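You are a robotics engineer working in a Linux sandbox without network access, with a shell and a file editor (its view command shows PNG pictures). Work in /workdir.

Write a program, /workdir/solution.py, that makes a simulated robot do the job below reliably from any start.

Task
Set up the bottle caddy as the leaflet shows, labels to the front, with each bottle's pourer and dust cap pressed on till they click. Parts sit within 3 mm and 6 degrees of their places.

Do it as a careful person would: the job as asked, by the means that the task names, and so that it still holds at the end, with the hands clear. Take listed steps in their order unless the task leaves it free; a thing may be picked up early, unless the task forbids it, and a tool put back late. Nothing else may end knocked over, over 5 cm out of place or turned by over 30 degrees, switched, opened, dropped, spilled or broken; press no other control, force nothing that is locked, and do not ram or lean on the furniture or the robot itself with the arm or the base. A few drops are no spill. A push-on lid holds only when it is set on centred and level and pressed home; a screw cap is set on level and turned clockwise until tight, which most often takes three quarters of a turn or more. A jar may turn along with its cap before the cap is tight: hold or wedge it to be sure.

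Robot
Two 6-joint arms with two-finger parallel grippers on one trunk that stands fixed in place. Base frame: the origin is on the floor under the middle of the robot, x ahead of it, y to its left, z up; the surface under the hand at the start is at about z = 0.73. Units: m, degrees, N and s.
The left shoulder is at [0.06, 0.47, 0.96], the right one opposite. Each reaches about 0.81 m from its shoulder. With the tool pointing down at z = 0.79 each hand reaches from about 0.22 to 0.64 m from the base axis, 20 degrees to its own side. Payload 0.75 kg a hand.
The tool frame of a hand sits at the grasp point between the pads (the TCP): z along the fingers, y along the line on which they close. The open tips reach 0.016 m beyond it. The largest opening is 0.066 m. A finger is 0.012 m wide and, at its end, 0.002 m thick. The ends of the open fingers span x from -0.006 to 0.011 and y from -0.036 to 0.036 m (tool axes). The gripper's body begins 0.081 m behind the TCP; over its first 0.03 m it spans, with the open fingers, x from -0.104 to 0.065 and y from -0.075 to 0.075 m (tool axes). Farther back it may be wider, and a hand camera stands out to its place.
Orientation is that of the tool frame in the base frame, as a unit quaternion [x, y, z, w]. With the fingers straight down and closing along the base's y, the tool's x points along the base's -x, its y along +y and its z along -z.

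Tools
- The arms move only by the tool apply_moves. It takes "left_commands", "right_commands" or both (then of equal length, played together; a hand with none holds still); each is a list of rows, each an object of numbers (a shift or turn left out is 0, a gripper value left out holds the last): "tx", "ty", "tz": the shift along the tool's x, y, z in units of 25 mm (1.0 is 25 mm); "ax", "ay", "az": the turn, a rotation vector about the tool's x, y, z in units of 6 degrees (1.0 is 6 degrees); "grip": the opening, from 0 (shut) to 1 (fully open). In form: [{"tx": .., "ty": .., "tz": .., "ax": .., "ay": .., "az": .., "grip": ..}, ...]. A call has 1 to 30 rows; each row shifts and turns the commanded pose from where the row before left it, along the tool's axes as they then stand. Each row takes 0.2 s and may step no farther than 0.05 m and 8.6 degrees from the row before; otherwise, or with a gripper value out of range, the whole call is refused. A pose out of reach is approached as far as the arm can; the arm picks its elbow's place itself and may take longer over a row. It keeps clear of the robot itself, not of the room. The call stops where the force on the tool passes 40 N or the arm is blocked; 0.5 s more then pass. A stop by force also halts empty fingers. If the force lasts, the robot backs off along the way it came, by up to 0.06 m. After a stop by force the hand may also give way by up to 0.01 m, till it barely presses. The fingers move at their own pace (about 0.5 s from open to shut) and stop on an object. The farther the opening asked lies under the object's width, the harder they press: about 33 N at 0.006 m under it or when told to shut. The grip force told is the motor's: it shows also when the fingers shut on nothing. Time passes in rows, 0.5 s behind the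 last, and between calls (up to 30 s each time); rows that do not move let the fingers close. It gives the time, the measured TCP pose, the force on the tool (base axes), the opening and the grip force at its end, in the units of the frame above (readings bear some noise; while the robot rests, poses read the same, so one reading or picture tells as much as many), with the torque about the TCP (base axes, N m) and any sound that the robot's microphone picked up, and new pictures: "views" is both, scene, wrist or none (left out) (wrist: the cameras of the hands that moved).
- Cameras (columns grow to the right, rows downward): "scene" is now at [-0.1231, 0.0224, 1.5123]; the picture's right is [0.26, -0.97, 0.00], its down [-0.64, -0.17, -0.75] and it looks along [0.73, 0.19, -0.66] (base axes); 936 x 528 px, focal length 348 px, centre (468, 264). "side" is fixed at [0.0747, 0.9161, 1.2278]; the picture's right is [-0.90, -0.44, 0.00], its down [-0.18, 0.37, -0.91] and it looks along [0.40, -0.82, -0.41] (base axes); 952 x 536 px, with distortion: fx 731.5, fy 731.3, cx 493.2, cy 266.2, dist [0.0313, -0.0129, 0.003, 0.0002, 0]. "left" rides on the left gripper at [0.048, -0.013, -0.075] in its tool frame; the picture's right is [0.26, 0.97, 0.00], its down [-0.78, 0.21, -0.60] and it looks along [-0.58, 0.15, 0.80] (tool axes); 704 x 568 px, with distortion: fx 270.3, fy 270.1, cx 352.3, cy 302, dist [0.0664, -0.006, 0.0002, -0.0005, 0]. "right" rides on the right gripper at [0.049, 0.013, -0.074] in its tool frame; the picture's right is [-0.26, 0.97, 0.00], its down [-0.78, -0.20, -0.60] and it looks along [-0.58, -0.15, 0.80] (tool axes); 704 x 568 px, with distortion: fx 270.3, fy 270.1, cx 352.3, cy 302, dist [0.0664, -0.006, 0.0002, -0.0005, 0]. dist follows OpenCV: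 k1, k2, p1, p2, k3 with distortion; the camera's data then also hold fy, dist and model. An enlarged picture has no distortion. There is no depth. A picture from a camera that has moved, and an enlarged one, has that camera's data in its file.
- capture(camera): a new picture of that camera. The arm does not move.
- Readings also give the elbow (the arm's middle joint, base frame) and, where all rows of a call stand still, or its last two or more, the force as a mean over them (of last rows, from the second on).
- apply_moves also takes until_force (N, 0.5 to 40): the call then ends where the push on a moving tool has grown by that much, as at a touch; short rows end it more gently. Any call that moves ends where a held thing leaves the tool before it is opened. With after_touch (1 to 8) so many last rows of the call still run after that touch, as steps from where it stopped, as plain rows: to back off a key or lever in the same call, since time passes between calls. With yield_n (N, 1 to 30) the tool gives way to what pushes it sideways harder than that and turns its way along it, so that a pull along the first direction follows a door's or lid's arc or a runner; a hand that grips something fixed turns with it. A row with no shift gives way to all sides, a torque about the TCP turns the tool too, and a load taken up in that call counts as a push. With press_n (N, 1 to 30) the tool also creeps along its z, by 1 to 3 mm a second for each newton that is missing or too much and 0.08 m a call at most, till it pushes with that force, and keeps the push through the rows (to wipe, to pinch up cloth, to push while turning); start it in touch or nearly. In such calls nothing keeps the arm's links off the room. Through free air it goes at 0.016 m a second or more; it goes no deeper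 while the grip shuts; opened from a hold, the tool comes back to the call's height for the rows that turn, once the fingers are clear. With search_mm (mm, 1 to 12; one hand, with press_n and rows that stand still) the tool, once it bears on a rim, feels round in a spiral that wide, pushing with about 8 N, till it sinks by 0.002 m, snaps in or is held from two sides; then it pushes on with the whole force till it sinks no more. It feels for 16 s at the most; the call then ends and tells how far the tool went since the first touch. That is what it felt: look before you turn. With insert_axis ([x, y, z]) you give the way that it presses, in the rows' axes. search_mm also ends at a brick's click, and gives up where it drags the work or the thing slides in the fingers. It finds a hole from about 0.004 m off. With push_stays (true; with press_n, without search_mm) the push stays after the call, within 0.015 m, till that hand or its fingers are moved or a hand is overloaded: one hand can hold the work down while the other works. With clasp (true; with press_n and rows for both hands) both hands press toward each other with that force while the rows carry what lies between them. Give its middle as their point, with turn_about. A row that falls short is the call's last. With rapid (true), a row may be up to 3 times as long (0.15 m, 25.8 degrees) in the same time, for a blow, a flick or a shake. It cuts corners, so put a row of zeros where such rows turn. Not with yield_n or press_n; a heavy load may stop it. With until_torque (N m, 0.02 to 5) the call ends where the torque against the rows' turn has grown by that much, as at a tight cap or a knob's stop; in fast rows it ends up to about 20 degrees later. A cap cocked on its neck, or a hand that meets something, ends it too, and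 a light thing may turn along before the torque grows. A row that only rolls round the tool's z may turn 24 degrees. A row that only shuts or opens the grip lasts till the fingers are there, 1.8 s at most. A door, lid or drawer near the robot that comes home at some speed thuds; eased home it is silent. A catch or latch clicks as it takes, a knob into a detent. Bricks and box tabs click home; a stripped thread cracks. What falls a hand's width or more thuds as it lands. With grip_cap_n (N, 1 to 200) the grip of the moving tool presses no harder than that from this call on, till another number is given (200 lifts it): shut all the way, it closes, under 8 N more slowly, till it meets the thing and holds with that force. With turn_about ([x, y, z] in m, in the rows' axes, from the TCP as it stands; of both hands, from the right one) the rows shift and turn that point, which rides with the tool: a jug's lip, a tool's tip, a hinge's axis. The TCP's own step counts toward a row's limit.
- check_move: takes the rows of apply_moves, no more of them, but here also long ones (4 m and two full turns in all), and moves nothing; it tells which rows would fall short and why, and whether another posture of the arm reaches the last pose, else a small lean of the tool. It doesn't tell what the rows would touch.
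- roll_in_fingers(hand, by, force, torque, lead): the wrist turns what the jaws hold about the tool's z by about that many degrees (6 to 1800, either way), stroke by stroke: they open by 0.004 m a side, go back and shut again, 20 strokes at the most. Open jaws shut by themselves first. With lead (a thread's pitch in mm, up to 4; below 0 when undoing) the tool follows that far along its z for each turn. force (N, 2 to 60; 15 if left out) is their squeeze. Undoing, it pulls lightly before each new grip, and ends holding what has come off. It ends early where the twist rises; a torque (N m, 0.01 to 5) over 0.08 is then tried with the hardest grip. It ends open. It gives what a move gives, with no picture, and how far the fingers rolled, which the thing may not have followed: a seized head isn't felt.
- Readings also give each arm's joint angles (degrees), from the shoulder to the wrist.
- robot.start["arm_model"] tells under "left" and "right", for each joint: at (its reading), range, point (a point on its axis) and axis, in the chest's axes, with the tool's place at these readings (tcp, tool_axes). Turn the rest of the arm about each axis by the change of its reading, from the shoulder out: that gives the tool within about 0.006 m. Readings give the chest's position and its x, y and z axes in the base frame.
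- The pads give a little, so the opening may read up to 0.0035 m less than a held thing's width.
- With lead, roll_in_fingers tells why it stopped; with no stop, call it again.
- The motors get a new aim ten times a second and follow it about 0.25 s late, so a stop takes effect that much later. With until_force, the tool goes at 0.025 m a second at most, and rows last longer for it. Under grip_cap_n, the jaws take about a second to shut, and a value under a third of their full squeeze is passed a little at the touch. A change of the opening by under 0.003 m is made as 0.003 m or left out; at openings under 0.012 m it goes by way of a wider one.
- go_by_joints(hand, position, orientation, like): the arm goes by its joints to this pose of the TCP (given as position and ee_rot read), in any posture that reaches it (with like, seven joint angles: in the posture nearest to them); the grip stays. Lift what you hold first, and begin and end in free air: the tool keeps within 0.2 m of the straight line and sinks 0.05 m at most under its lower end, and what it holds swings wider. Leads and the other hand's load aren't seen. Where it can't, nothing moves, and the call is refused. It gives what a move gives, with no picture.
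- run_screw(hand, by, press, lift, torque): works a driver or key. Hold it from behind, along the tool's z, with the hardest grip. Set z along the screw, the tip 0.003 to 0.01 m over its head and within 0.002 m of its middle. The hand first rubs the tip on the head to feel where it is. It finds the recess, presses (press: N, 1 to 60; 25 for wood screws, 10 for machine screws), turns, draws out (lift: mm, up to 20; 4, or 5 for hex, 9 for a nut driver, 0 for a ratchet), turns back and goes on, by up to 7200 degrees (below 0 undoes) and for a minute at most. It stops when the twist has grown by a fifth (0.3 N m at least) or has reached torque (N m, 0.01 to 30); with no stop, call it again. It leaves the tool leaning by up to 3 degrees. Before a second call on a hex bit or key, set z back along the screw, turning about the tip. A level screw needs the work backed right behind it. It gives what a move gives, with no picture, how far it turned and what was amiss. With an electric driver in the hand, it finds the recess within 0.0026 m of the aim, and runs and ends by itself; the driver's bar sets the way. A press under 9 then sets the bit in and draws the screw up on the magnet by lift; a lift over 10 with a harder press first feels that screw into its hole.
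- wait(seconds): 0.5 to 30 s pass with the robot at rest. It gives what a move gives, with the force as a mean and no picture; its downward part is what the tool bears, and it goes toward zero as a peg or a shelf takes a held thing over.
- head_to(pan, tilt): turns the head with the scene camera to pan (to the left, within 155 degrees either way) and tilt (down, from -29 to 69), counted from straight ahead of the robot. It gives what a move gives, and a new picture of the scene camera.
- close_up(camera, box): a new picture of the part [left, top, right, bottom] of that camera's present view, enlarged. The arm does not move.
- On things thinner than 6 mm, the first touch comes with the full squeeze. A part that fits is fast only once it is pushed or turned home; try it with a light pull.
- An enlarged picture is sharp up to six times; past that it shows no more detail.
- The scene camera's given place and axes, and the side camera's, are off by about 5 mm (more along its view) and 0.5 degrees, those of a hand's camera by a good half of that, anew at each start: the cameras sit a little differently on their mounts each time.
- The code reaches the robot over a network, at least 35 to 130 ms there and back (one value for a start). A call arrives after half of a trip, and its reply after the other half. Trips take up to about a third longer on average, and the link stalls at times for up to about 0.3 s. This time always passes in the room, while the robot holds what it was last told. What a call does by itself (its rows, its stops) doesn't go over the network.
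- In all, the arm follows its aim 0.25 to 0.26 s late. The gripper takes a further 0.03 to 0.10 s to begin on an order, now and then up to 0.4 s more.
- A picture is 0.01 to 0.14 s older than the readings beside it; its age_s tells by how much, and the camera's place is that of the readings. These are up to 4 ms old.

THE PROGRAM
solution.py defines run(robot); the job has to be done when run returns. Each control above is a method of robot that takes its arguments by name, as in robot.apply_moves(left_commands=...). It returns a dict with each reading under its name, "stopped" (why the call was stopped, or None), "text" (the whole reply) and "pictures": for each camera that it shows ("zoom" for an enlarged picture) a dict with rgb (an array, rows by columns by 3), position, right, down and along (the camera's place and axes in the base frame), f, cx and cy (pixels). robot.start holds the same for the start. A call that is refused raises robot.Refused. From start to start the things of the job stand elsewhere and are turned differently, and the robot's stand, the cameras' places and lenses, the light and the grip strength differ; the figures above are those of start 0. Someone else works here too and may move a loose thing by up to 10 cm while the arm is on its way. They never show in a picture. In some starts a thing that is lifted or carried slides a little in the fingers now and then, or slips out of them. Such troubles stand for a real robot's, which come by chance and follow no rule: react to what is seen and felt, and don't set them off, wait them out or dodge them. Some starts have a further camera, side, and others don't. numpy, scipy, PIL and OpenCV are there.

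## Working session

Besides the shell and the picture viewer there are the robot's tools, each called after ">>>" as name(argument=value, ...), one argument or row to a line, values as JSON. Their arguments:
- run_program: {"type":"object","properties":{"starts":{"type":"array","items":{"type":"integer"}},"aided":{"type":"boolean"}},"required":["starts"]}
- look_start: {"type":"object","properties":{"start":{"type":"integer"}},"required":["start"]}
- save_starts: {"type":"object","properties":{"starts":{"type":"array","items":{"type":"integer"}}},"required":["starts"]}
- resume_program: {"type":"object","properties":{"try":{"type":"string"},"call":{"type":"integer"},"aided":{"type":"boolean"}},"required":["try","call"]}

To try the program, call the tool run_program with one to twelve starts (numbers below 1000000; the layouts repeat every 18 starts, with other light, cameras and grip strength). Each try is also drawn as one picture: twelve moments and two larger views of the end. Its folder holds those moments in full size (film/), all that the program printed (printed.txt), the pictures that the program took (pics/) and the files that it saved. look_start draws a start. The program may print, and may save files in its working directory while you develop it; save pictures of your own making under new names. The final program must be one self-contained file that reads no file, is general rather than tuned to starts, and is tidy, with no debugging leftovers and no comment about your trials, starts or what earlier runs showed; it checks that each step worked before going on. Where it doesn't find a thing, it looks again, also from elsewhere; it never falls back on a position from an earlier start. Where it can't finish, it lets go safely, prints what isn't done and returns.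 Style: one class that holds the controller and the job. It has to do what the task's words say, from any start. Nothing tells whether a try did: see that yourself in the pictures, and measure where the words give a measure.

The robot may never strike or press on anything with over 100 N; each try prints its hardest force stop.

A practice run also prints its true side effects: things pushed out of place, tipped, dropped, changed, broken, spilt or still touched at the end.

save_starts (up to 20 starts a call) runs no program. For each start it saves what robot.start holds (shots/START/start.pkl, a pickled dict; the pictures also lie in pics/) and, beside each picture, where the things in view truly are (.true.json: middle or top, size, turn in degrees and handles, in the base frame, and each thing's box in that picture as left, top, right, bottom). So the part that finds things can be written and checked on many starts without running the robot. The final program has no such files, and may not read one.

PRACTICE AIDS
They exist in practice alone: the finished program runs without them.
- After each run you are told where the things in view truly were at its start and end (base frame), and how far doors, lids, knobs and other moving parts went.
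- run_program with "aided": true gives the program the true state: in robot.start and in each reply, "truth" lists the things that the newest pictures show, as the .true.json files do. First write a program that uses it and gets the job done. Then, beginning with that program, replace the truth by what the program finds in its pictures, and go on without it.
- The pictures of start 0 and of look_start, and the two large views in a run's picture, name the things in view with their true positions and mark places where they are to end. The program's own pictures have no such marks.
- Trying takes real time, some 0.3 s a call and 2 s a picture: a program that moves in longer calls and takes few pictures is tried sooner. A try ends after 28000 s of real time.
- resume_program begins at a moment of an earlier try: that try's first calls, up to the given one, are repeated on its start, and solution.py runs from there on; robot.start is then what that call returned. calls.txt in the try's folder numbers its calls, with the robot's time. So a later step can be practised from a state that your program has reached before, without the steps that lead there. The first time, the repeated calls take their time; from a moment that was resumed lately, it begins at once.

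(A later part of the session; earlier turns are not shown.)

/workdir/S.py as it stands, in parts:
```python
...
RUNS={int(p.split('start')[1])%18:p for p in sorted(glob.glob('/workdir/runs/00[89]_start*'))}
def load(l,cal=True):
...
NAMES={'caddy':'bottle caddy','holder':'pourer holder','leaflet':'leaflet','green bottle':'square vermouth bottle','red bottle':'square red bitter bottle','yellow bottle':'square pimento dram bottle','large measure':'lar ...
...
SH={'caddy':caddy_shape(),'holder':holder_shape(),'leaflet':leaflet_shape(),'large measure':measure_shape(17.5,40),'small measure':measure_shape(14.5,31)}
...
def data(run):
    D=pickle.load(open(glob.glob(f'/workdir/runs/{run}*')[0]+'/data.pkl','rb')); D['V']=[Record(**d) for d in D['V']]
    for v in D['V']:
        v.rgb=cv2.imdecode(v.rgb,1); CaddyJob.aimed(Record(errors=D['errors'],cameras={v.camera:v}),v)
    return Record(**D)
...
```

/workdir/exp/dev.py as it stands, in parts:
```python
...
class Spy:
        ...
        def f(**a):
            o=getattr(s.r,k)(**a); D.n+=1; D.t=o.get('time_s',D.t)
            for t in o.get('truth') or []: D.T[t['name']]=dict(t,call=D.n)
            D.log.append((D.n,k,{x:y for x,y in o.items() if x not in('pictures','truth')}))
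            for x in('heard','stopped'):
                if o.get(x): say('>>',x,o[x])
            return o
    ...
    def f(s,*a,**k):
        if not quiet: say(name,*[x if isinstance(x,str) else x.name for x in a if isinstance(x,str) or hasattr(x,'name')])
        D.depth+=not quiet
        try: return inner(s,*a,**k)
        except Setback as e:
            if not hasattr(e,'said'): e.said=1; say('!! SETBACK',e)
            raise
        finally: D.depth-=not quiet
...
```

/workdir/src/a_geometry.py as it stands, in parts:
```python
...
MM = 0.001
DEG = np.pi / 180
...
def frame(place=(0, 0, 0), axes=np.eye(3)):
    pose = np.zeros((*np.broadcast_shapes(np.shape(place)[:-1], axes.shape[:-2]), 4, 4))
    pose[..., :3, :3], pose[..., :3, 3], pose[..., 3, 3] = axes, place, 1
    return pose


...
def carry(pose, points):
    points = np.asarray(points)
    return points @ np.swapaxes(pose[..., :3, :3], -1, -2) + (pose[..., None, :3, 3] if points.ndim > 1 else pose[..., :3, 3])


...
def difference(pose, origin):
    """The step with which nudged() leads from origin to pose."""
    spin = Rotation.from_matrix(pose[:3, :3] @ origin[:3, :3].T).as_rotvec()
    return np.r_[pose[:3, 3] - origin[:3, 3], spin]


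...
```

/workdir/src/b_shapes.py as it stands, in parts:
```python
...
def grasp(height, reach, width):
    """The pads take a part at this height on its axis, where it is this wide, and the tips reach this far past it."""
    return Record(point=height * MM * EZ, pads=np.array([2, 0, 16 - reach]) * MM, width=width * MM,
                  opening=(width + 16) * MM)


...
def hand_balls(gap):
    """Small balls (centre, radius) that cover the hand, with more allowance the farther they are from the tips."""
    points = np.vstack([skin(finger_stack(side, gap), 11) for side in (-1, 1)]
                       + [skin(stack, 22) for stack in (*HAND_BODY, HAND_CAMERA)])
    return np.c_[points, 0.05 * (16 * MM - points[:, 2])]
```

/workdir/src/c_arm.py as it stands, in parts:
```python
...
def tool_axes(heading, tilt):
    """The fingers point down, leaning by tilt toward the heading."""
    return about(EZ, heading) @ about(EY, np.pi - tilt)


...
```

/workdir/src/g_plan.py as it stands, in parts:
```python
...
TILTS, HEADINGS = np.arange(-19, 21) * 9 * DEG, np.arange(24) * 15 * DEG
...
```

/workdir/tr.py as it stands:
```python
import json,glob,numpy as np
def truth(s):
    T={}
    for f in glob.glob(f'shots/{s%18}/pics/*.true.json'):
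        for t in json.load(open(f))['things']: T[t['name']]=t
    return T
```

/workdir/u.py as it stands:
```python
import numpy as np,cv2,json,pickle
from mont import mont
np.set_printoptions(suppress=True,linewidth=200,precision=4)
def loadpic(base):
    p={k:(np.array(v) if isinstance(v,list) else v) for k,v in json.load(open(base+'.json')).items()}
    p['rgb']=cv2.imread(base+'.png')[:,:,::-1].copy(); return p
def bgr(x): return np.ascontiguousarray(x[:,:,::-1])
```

```bash
cd /workdir && sed -n 14,34p runs/016_start136/log.txt | cut -c1-200; grep -n "" runs/016_start136/calls.txt | sed -n 118,130p | cut -c1-200; cat > /tmp/q.py <<'E'
from S import *
for l in range(18):
    T=pickle.load(open(RUNS[l]+'/data.pkl','rb'))['T']
    print(l,' '.join('%s(%d,%d%s)'%(n[0]+n.split()[-1][0],*(np.array(T[NAMES[n]]['centre'][:2])*100),'L' if T[NAMES[n]]['tilt']>45 else '') for n in NAMES if 'pourer' not in n))
E
./py /tmp/q.py
```

```text
  98   188 find yellow cap #151-172 [558.7 -270.8 729.1] up 1.00 m 0.70 t 0.95
 103   295 find green bottle #172-195 [599.1 392.2 729.7] up 1.00 m 0.55 t 0.86
 108   315 find green bottle #195-218 [597.9 391.1 730.1] up 1.00 m 0.54 t 0.89
 113   335 find green bottle #218-241 [597.8 391.3 730.3] up 1.00 m 0.55 t 0.89
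 120   335 find green bottle #255-284 [558.1 357.5 753.0] up 0.00 m 0.52 t 0.88
 120   335 pick yellow bottle
 124   355  fit#284 pick yellow bottle [-0.2 -1.0 -0.3 -0.0 0.0 -1.6] m 0.67 t 0.77 s 1.00 true-fit [-1.9 4.0 -0.3] yaw 1 tilt 0
 124   355  fit#285 pick yellow bottle [-0.2 -1.0 -0.3 -0.0 0.0 -1.6] m 0.67 t 0.77 s 1.00 true-fit [-2.0 4.0 -0.3] yaw 1 tilt 0
 126   359  settle 2 [0.2 -0.5 0.9] [0.4 -0.2 -0.4] tilt 27 q3 87
 128   361  settle 2 [0.1 0.2 0.5] [0.4 -0.0 0.0] tilt 27 q3 88
 129   362  shut 26.00 26.60
 131   366 insert left
 132   368  >> stopped stopped in row 7 (left hand): the held thing left the tool; the commanded pose is now the measured one
 132   368  !! SETBACK the left arm stopped: stopped in row 7 (left hand): the held thing left the tool; the commanded pose is now the measured one
 132   368 back_off
 142   378 find green bottle #299-328 [602.1 393.6 729.7] up 1.00 m 0.56 t 0.95
 146   378 find yellow bottle #328-372 [583.9 242.9 753.0] up -0.00 m 0.50 t 0.38
 155   408 find green bottle #372-402 [597.3 389.9 730.2] up 1.00 m 0.44 t 0.85
 161   425 find green bottle #402-430 [598.9 391.4 729.9] up 1.00 m 0.59 t 0.78
 167   441 find green bottle #430-456 [598.9 391.5 729.9] up 1.00 m 0.58 t 0.81
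 167   441 pick yellow bottle
118:118 346.6 s close_up
119:119 347.4 s close_up
120:120 347.9 s close_up
121:121 350.5 s apply_moves
122:122 355.4 s apply_moves
123:123 355.5 s close_up
124:124 355.6 s close_up
125:125 358.1 s apply_moves
126:126 359.0 s apply_moves
127:127 360.2 s apply_moves
128:128 361.1 s apply_moves
129:129 362.3 s apply_moves
130:130 362.4 s close_up
0 cc(44,14) hh(54,-8) ll(77,10) gb(60,47) rb(44,41) yb(55,35) lm(34,41) sm(61,15) gc(64,-19) rc(40,-6L) yc(42,-18)
1 cc(52,1) hh(49,-19) ll(77,4) gb(65,31) rb(42,23) yb(56,28) lm(27,5) sm(49,35) gc(63,-22) rc(34,-25) yc(58,-30)
2 cc(54,-5) hh(53,-27) ll(79,-2) gb(58,25) rb(48,17) yb(56,16) lm(65,25) sm(28,9) gc(73,-32) rc(42,-36L) yc(49,-34)
3 cc(51,4) hh(48,-16) ll(73,4) gb(51,39) rb(49,29) yb(57,30) lm(33,14) sm(39,-5) gc(63,-21L) rc(35,-21) yc(46,-25L)
4 cc(50,15) hh(49,-7) ll(76,13) gb(57,48) rb(35,35) yb(46,42) lm(61,8) sm(62,28) gc(56,-15L) rc(50,-21) yc(63,-9)
5 cc(47,3) hh(49,-19) ll(77,4) gb(51,39) rb(42,23) yb(54,24) lm(42,31) sm(58,1) gc(68,-25) rc(38,-12) yc(63,-27)
6 cc(49,2) hh(48,-19) ll(73,-4) gb(61,39) rb(38,25) yb(59,26) lm(33,13) sm(39,34) gc(56,-26) rc(34,-18) yc(50,-28)
7 cc(54,3) hh(54,-18) ll(77,13) gb(55,38) rb(34,16) yb(60,26) lm(36,-1) sm(28,-6) gc(66,-17) rc(55,-29L) yc(60,-27)
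8 cc(56,-3) hh(52,-26) ll(75,-14) gb(65,24) rb(40,7) yb(56,21) lm(31,2) sm(31,-12) gc(59,-39) rc(47,-35) yc(39,-33)
9 cc(46,-5) hh(45,-27) ll(75,-8) gb(60,26) rb(35,9) yb(52,16) lm(40,16) sm(57,6) gc(57,-27L) rc(32,-33) yc(49,-40)
10 cc(48,2) hh(49,-20) ll(74,5) gb(59,39) rb(49,24) yb(57,26) lm(34,37) sm(50,38) gc(61,-16) rc(37,-14L) yc(55,-26)
11 cc(56,2) hh(51,-20) ll(81,13) gb(56,38) rb(47,30) yb(58,26) lm(46,12) sm(35,18) gc(69,-23) rc(63,-23) yc(48,-14)
12 cc(53,3) hh(45,-20) ll(74,-4) gb(66,37) rb(46,31) yb(55,32) lm(39,9) sm(30,29) gc(60,-21) rc(42,-27L) yc(57,-28L)
13 cc(52,-6) hh(48,-31) ll(76,-1) gb(56,31) rb(38,19) yb(50,17) lm(41,9) sm(60,-6) gc(54,-36) rc(33,-29) yc(40,-25L)
14 cc(55,0) hh(55,-25) ll(79,-8) gb(66,32) rb(49,23) yb(60,23) lm(30,26) sm(35,-4) gc(65,-34L) rc(39,-30) yc(45,-32L)
15 cc(56,1) hh(47,-20) ll(76,-4) gb(45,33) rb(45,17) yb(55,23) lm(42,3) sm(44,-3) gc(61,-28) rc(33,-20) yc(61,-24)
16 cc(53,2) hh(53,-18) ll(75,4) gb(56,37) rb(40,21) yb(48,22) lm(41,3) sm(55,23) gc(67,-21) rc(41,-23L) yc(40,-17)
17 cc(56,-4) hh(38,-26) ll(74,1) gb(57,26) rb(37,17) yb(57,16) lm(49,19) sm(35,-12) gc(56,-22) rc(58,-33) yc(54,-38L)
```

```bash
cd /workdir && grep -n -E "pick (small|large)" runs/016_start132/log.txt; awk '/pick large measure/{c++} c>=1' runs/016_start132/log.txt | cut -c1-175 | awk 'NR<=16 || /SETB|pick|fit#/' | head -50
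```

```text
328: 568   919 pick small measure
329: 572   926  fit#406 pick small measure [-0.2 0.3 0.2 0.0 -0.0 -0.4] m 0.78 t 0.89 s 1.00 true-fit [-1.9 -2.1 -0.1] yaw 0 tilt 0
330: 572   926  fit#407 pick small measure [-0.2 0.3 0.2 0.0 -0.0 -0.6] m 0.78 t 0.89 s 1.00 true-fit [-1.9 -2.1 -0.1] yaw 0 tilt 0
347: 599   960 pick small measure
348: 603   967  fit#427 pick small measure [1.1 -1.3 0.1 0.0 0.0 0.0] m 0.02 t 0.02 s 1.00 true-fit [-102.1 15.1 -0.6] yaw 0 tilt 0
349: 603   967  fit#428 pick small measure [23.9 7.9 -0.0 -0.0 -0.0 0.7] m 0.03 t 0.02 s 0.77 true-fit [-124.8 6.0 -0.5] yaw 0 tilt 0
353: 610   974 pick small measure
354: 614   981  fit#445 pick small measure [-0.5 0.4 -0.0 0.0 -0.0 3.7] m 0.77 t 0.91 s 1.00 true-fit [-2.0 -1.5 0.2] yaw 0 tilt 0
355: 614   981  fit#446 pick small measure [-0.5 0.4 -0.0 0.0 -0.0 3.6] m 0.78 t 0.91 s 1.00 true-fit [-2.0 -1.5 0.2] yaw 0 tilt 0
372: 644  1016 pick small measure
373: 648  1023  fit#466 pick small measure [-0.1 0.0 0.1 0.0 -0.0 -0.4] m 0.76 t 0.86 s 1.00 true-fit [-1.1 -1.7 -0.6] yaw 0 tilt 0
374: 648  1023  fit#467 pick small measure [-0.1 0.0 0.1 0.0 -0.0 -0.7] m 0.76 t 0.86 s 1.00 true-fit [-1.1 -1.7 -0.6] yaw 0 tilt 0
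391: 676  1056 pick small measure
392: 680  1063  fit#487 pick small measure [0.3 0.1 0.0 -0.0 -0.0 1.7] m 0.71 t 0.87 s 1.00 true-fit [-1.4 -2.3 -0.5] yaw -0 tilt 0
393: 680  1063  fit#488 pick small measure [0.3 0.1 0.0 -0.0 -0.0 2.5] m 0.71 t 0.87 s 1.00 true-fit [-1.4 -2.3 -0.5] yaw -0 tilt 0
431: 721  1131 pick large measure
432: 725  1140  fit#534 pick large measure [-0.1 0.2 0.1 -0.0 -0.0 2.0] m 0.71 t 0.88 s 1.00 true-fit [-1.7 -2.0 -0.4] yaw 0 tilt 0
433: 725  1140  fit#535 pick large measure [-0.1 0.2 0.1 0.0 -0.0 -3.1] m 0.73 t 0.88 s 1.00 true-fit [-1.7 -2.0 -0.4] yaw 0 tilt 0
591: 923  1414 pick small measure
592: 927  1423  fit#696 pick small measure [0.5 -0.1 0.0 -0.0 -0.0 0.6] m 0.73 t 0.91 s 1.00 true-fit [-1.8 -2.4 -0.5] yaw -0 tilt 0
593: 927  1423  fit#697 pick small measure [0.5 -0.1 -0.0 -0.0 -0.0 0.5] m 0.74 t 0.91 s 1.00 true-fit [-1.9 -2.4 -0.5] yaw -0 tilt 0
 721  1131 pick large measure
 725  1140  fit#534 pick large measure [-0.1 0.2 0.1 -0.0 -0.0 2.0] m 0.71 t 0.88 s 1.00 true-fit [-1.7 -2.0 -0.4] yaw 0 tilt 0
 725  1140  fit#535 pick large measure [-0.1 0.2 0.1 0.0 -0.0 -3.1] m 0.73 t 0.88 s 1.00 true-fit [-1.7 -2.0 -0.4] yaw 0 tilt 0
 729  1145  settle 4 [0.2 -0.1 2.9] [0.8 0.2 -0.6] tilt -27 q3 68
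 732  1148  settle 3 [0.2 -0.3 3.2] [0.8 0.2 -0.5] tilt -27 q3 68
 733  1149  shut 33.00 29.10
 735  1152 insert left
 738  1158  fit#536 check_hold large measure [-0.1 -0.1 -0.0 -0.0 -0.0 -0.0] m 0.75 t 0.97 s 0.77 true-fit [-1.6 -3.0 -1.1] yaw 0 tilt 1
 738  1158  fit#537 check_hold large measure [-0.2 -0.2 -0.1 -0.1 0.1 -0.0] m 0.74 t 0.97 s 0.77 true-fit [-1.5 -2.9 -1.1] yaw 0 tilt 1
 738  1158  fit#538 check_hold large measure [-3.4 -1.9 0.1 -2.7 5.0 -0.1] m 0.76 t 0.97 s 0.77 true-fit [0.0 -2.1 -1.1] yaw 0 tilt 1
 738  1158  fit#539 line_up caddy [-0.1 0.1 0.1 -0.0 0.0 0.0] m 0.71 t 0.95 s 0.27 true-fit [-2.2 -2.6 0.1] yaw -1 tilt 0
 738  1158  fit#540 line_up caddy [-0.1 0.1 0.1 -0.0 0.0 0.0] m 0.70 t 0.95 s 0.27 true-fit [-2.2 -2.6 0.1] yaw -1 tilt 0
 739  1158  !! SETBACK the caddy isn't where it was
 739  1158 back_off
 746  1172 find caddy #544-550 [542.6 312.8 730.1] up 1.00 m 0.54 t 0.97
 746  1172 find green bottle #550-551 [592.2 404.4 740.0] up 1.00 m 0.56 t 0.84
 750  1185  fit#559 check_hold large measure [-0.1 0.2 -0.5 -0.0 -0.0 0.0] m 0.59 t 0.91 s 0.77 true-fit [-2.1 -8.3 0.4] yaw 0 tilt 23
 750  1185  fit#560 check_hold large measure [-0.1 0.3 -1.3 -0.1 -0.0 0.0] m 0.61 t 0.91 s 0.77 true-fit [-2.2 -8.4 1.2] yaw 0 tilt 23
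 750  1185  fit#561 check_hold large measure [-1.4 -8.6 -1.0 -15.3 2.5 -0.1] m 0.74 t 0.93 s 0.79 true-fit [-1.7 -4.7 1.7] yaw 0 tilt 23
 750  1185  fit#562 check_hold large measure [-0.1 0.2 -0.5 -0.0 -0.0 0.0] m 0.60 t 0.91 s 0.77 true-fit [-2.0 -8.3 0.4] yaw 0 tilt 23
 750  1185  fit#563 check_hold large measure [-0.1 0.2 -1.4 -0.1 -0.0 0.0] m 0.62 t 0.91 s 0.77 true-fit [-2.1 -8.4 1.2] yaw 0 tilt 23
 750  1185  fit#564 check_hold large measure [-1.4 -8.8 -0.9 -15.4 2.5 -0.1] m 0.75 t 0.93 s 0.79 true-fit [-1.6 -4.7 1.6] yaw 0 tilt 23
 750  1185  fit#565 line_up caddy [-0.4 -0.3 -0.2 0.0 -0.0 0.1] m 0.57 t 0.97 s 0.44 true-fit [-2.2 -2.6 0.1] yaw -0 tilt 0
 750  1185  fit#566 line_up caddy [-0.5 -0.4 -0.3 0.0 -0.0 0.1] m 0.55 t 0.97 s 0.44 true-fit [-2.1 -2.5 0.2] yaw -0 tilt 0
 889  1331  fit#567 inspect caddy [1.0 -0.6 -0.1 0.0 0.0 0.2] m 0.62 t 0.97 s 0.37 true-fit [-2.2 -3.0 0.2] yaw -1 tilt 0
 889  1331  fit#568 inspect caddy [1.0 -0.7 -0.1 0.0 0.0 0.2] m 0.63 t 0.97 s 0.37 true-fit [-2.2 -2.8 0.3] yaw -1 tilt 0
 889  1331  fit#569 inspect large measure [-0.2 -1.3 0.2 0.0 -0.0 -0.3] m 0.31 t 0.74 s 1.00 true-fit [-1.4 4.4 3.0] yaw 0 tilt 61
 889  1331  fit#570 inspect large measure [-0.1 -1.6 0.1 0.0 -0.0 -4.8] m 0.30 t 0.73 s 1.00 true-fit [-1.5 4.7 3.2] yaw 0 tilt 61
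 890  1331  !! SETBACK the large measure isn't where it was
 923  1414 pick small measure
 927  1423  fit#696 pick small measure [0.5 -0.1 0.0 -0.0 -0.0 0.6] m 0.73 t 0.91 s 1.00 true-fit [-1.8 -2.4 -0.5] yaw -0 tilt 0
 927  1423  fit#697 pick small measure [0.5 -0.1 -0.0 -0.0 -0.0 0.5] m 0.74 t 0.91 s 1.00 true-fit [-1.9 -2.4 -0.5] yaw -0 tilt 0
 938  1436  fit#698 check_hold small measure [0.0 -0.2 0.0 -0.1 -0.0 -0.0] m 0.70 t 0.83 s 0.71 true-fit [-1.6 -2.1 -0.4] yaw 0 tilt 0
 938  1436  fit#699 check_hold small measure [0.2 -0.3 -0.1 -0.1 -0.0 -0.0] m 0.68 t 0.83 s 0.70 true-fit [-1.8 -2.0 -0.3] yaw 0 tilt 0
 938  1436  fit#700 check_hold small measure [0.6 -0.6 -0.3 -0.4 -0.5 -0.0] m 0.70 t 0.83 s 0.70 true-fit [-2.0 -1.8 -0.1] yaw 0 tilt 0
 938  1436  fit#701 line_up caddy [0.4 0.1 0.1 0.0 0.0 -0.1] m 0.67 t 0.97 s 0.46 true-fit [-2.6 -3.1 0.2] yaw -0 tilt 0
 938  1436  fit#702 line_up caddy [0.4 0.1 0.1 -0.0 0.0 -0.1] m 0.67 t 0.97 s 0.44 true-fit [-2.5 -3.1 0.1] yaw -1 tilt 0
 965  1465  fit#703 inspect caddy [-0.1 -0.2 -0.2 0.0 0.0 0.0] m 0.67 t 0.92 s 0.51 true-fit [-2.4 -2.9 0.3] yaw -1 tilt 0
 965  1465  fit#704 inspect caddy [-0.2 -0.2 -0.1 0.0 0.0 0.0] m 0.66 t 0.92 s 0.51 true-fit [-2.4 -2.9 0.3] yaw -1 tilt 0
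 965  1465  fit#705 inspect small measure [-0.5 0.6 0.5 -0.0 -0.0 -0.5] m 0.76 t 0.96 s 0.90 true-fit [-1.1 -1.8 -0.7] yaw -0 tilt 0
 965  1465  fit#706 inspect small measure [-0.5 0.6 0.5 -0.0 -0.0 -0.3] m 0.78 t 0.96 s 0.90 true-fit [-1.0 -1.8 -0.7] yaw -0 tilt 0
```

```bash
cd /workdir && cat > /tmp/q.py <<'E'
from S import *
rows=[]
for r in sorted(glob.glob('runs/01[56]_*/data.pkl')):
    F=pickle.load(open(r,'rb'))['fits']; ch=[(k,f) for k,f in enumerate(F) if f['why']=='check_hold']
    for i in range(0,len(ch),3):
        g=[f for k,f in ch[i:i+3]]
        if not all(f['r'] for f in g): continue
        t=[np.linalg.norm(difference(f['r']['pose'],f['expected'])[3:])/DEG for f in g]; m=[f['r']['match'] for f in g]
        rows.append((t[2],m[2]-max(m[0],m[1]-.04),r[5:17],ch[i][0],g[0]['name'],g[0]['truth'] and round(g[0]['truth']['tilt']),np.round(m,2)))
print(len(rows))
for x in sorted(rows,key=lambda x:-x[0])[:14]: print('%.1f %.2f'%x[:2],*x[2:])
print('by adv')
for x in sorted(rows,key=lambda x:-x[1])[:8]: print('%.1f %.2f'%x[:2],*x[2:])
sh=SH['green bottle']
for h,reach,w in((122,14,26.8),(50,12,46),(55,12,46),(58,10,46)):
    g=grasp(h,reach,w); out=[]
    for t in TILTS:
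        ax=tool_axes(0,t); T=frame(g.point-ax@g.pads,ax); B=hand_balls(round(g.width,3)); B=B[B[:,2]<-0.015]
        P=carry(T,B[:,:3]); d=min((np.c_[P,np.ones(len(P))]@s.planes.T).max(1).min() for s in sh.solids)
        if abs(t)<131*DEG: out.append('%d:%d'%(round(t/DEG),d/MM))
    print(h,' '.join(out))
E
./py /tmp/q.py
```

```text
Traceback (most recent call last):
  File "/tmp/q.py", line 9, in <module>
    rows.append((t[2],m[2]-max(m[0],m[1]-.04),r[5:17],ch[i][0],g[0]['name'],g[0]['truth'] and round(g[0]['truth']['tilt']),np.round(m,2)))
                 ~^^^
IndexError: list index out of range
```

```bash
cd /workdir && sed -i 's/if not all(f\[.r.\] for f in g): continue/if len(g)<3 or len({f["call"] for f in g})>1 or not all(f["r"] for f in g): continue/; s/runs\/01\[56\]_/runs\/016_/' /tmp/q.py && ./py /tmp/q.py
```

```text
149
9.2 0.07 016_start123 440 yellow cap 1 [0.69 0.85 0.88]
8.9 -0.04 016_start138 247 yellow bottle 1 [0.46 0.49 0.41]
6.9 0.08 016_start136 731 green bottle 1 [0.4  0.43 0.48]
6.3 0.06 016_start123 369 green cap 0 [0.71 0.73 0.78]
5.4 0.05 016_start138 226 yellow bottle 1 [0.55 0.61 0.62]
5.3 -0.02 016_start138 741 red cap 89 [0.66 0.68 0.64]
5.2 0.12 016_start125 188 red bottle 0 [0.52 0.51 0.65]
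4.8 -0.01 016_start138 744 red cap 89 [0.65 0.72 0.67]
4.0 -0.09 016_start135 169 yellow bottle 0 [0.59 0.55 0.5 ]
4.0 0.13 016_start138 155 green bottle 1 [0.39 0.39 0.52]
3.9 0.11 016_start122 471 yellow cap 0 [0.6  0.75 0.82]
3.5 0.14 016_start133 204 green bottle 1 [0.39 0.57 0.67]
3.4 0.14 016_start125 616 large measure 3 [0.4  0.65 0.75]
3.1 0.03 016_start133 179 red bottle 1 [0.52 0.53 0.54]
by adv
2.4 0.31 016_start128 457 large measure 2 [0.25 0.53 0.8 ]
2.7 0.24 016_start128 460 large measure 0 [0.26 0.57 0.76]
3.5 0.14 016_start133 204 green bottle 1 [0.39 0.57 0.67]
3.4 0.14 016_start125 616 large measure 3 [0.4  0.65 0.75]
4.0 0.13 016_start138 155 green bottle 1 [0.39 0.39 0.52]
5.2 0.12 016_start125 188 red bottle 0 [0.52 0.51 0.65]
2.8 0.12 016_start133 154 yellow bottle 0 [0.27 0.51 0.59]
3.9 0.11 016_start122 471 yellow cap 0 [0.6  0.75 0.82]
122 -126:-4 -117:-3 -108:1 -99:5 -90:9 -81:13 -72:12 -63:11 -54:10 -45:11 -36:10 -27:12 -18:11 -9:13 0:15 9:13 18:12 27:11 36:10 45:12 54:10 63:11 72:11 81:13 90:14 99:10 108:7 117:3 126:-3
50 -126:3 -117:3 -108:3 -99:3 -90:5 -81:3 -72:3 -63:3 -54:3 -45:3 -36:1 -27:1 -18:0 -9:0 0:-1 9:0 18:3 27:3 36:3 45:3 54:3 63:3 72:3 81:3 90:5 99:3 108:3 117:3 126:3
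55 -126:3 -117:3 -108:3 -99:3 -90:5 -81:3 -72:3 -63:3 -54:3 -45:3 -36:3 -27:3 -18:3 -9:3 0:3 9:3 18:3 27:3 36:3 45:3 54:3 63:3 72:3 81:3 90:5 99:3 108:3 117:3 126:3
58 -126:3 -117:3 -108:3 -99:4 -90:6 -81:5 -72:3 -63:3 -54:3 -45:3 -36:3 -27:3 -18:3 -9:3 0:3 9:3 18:3 27:3 36:3 45:3 54:3 63:3 72:3 81:4 90:6 99:5 108:3 117:3 126:3
```

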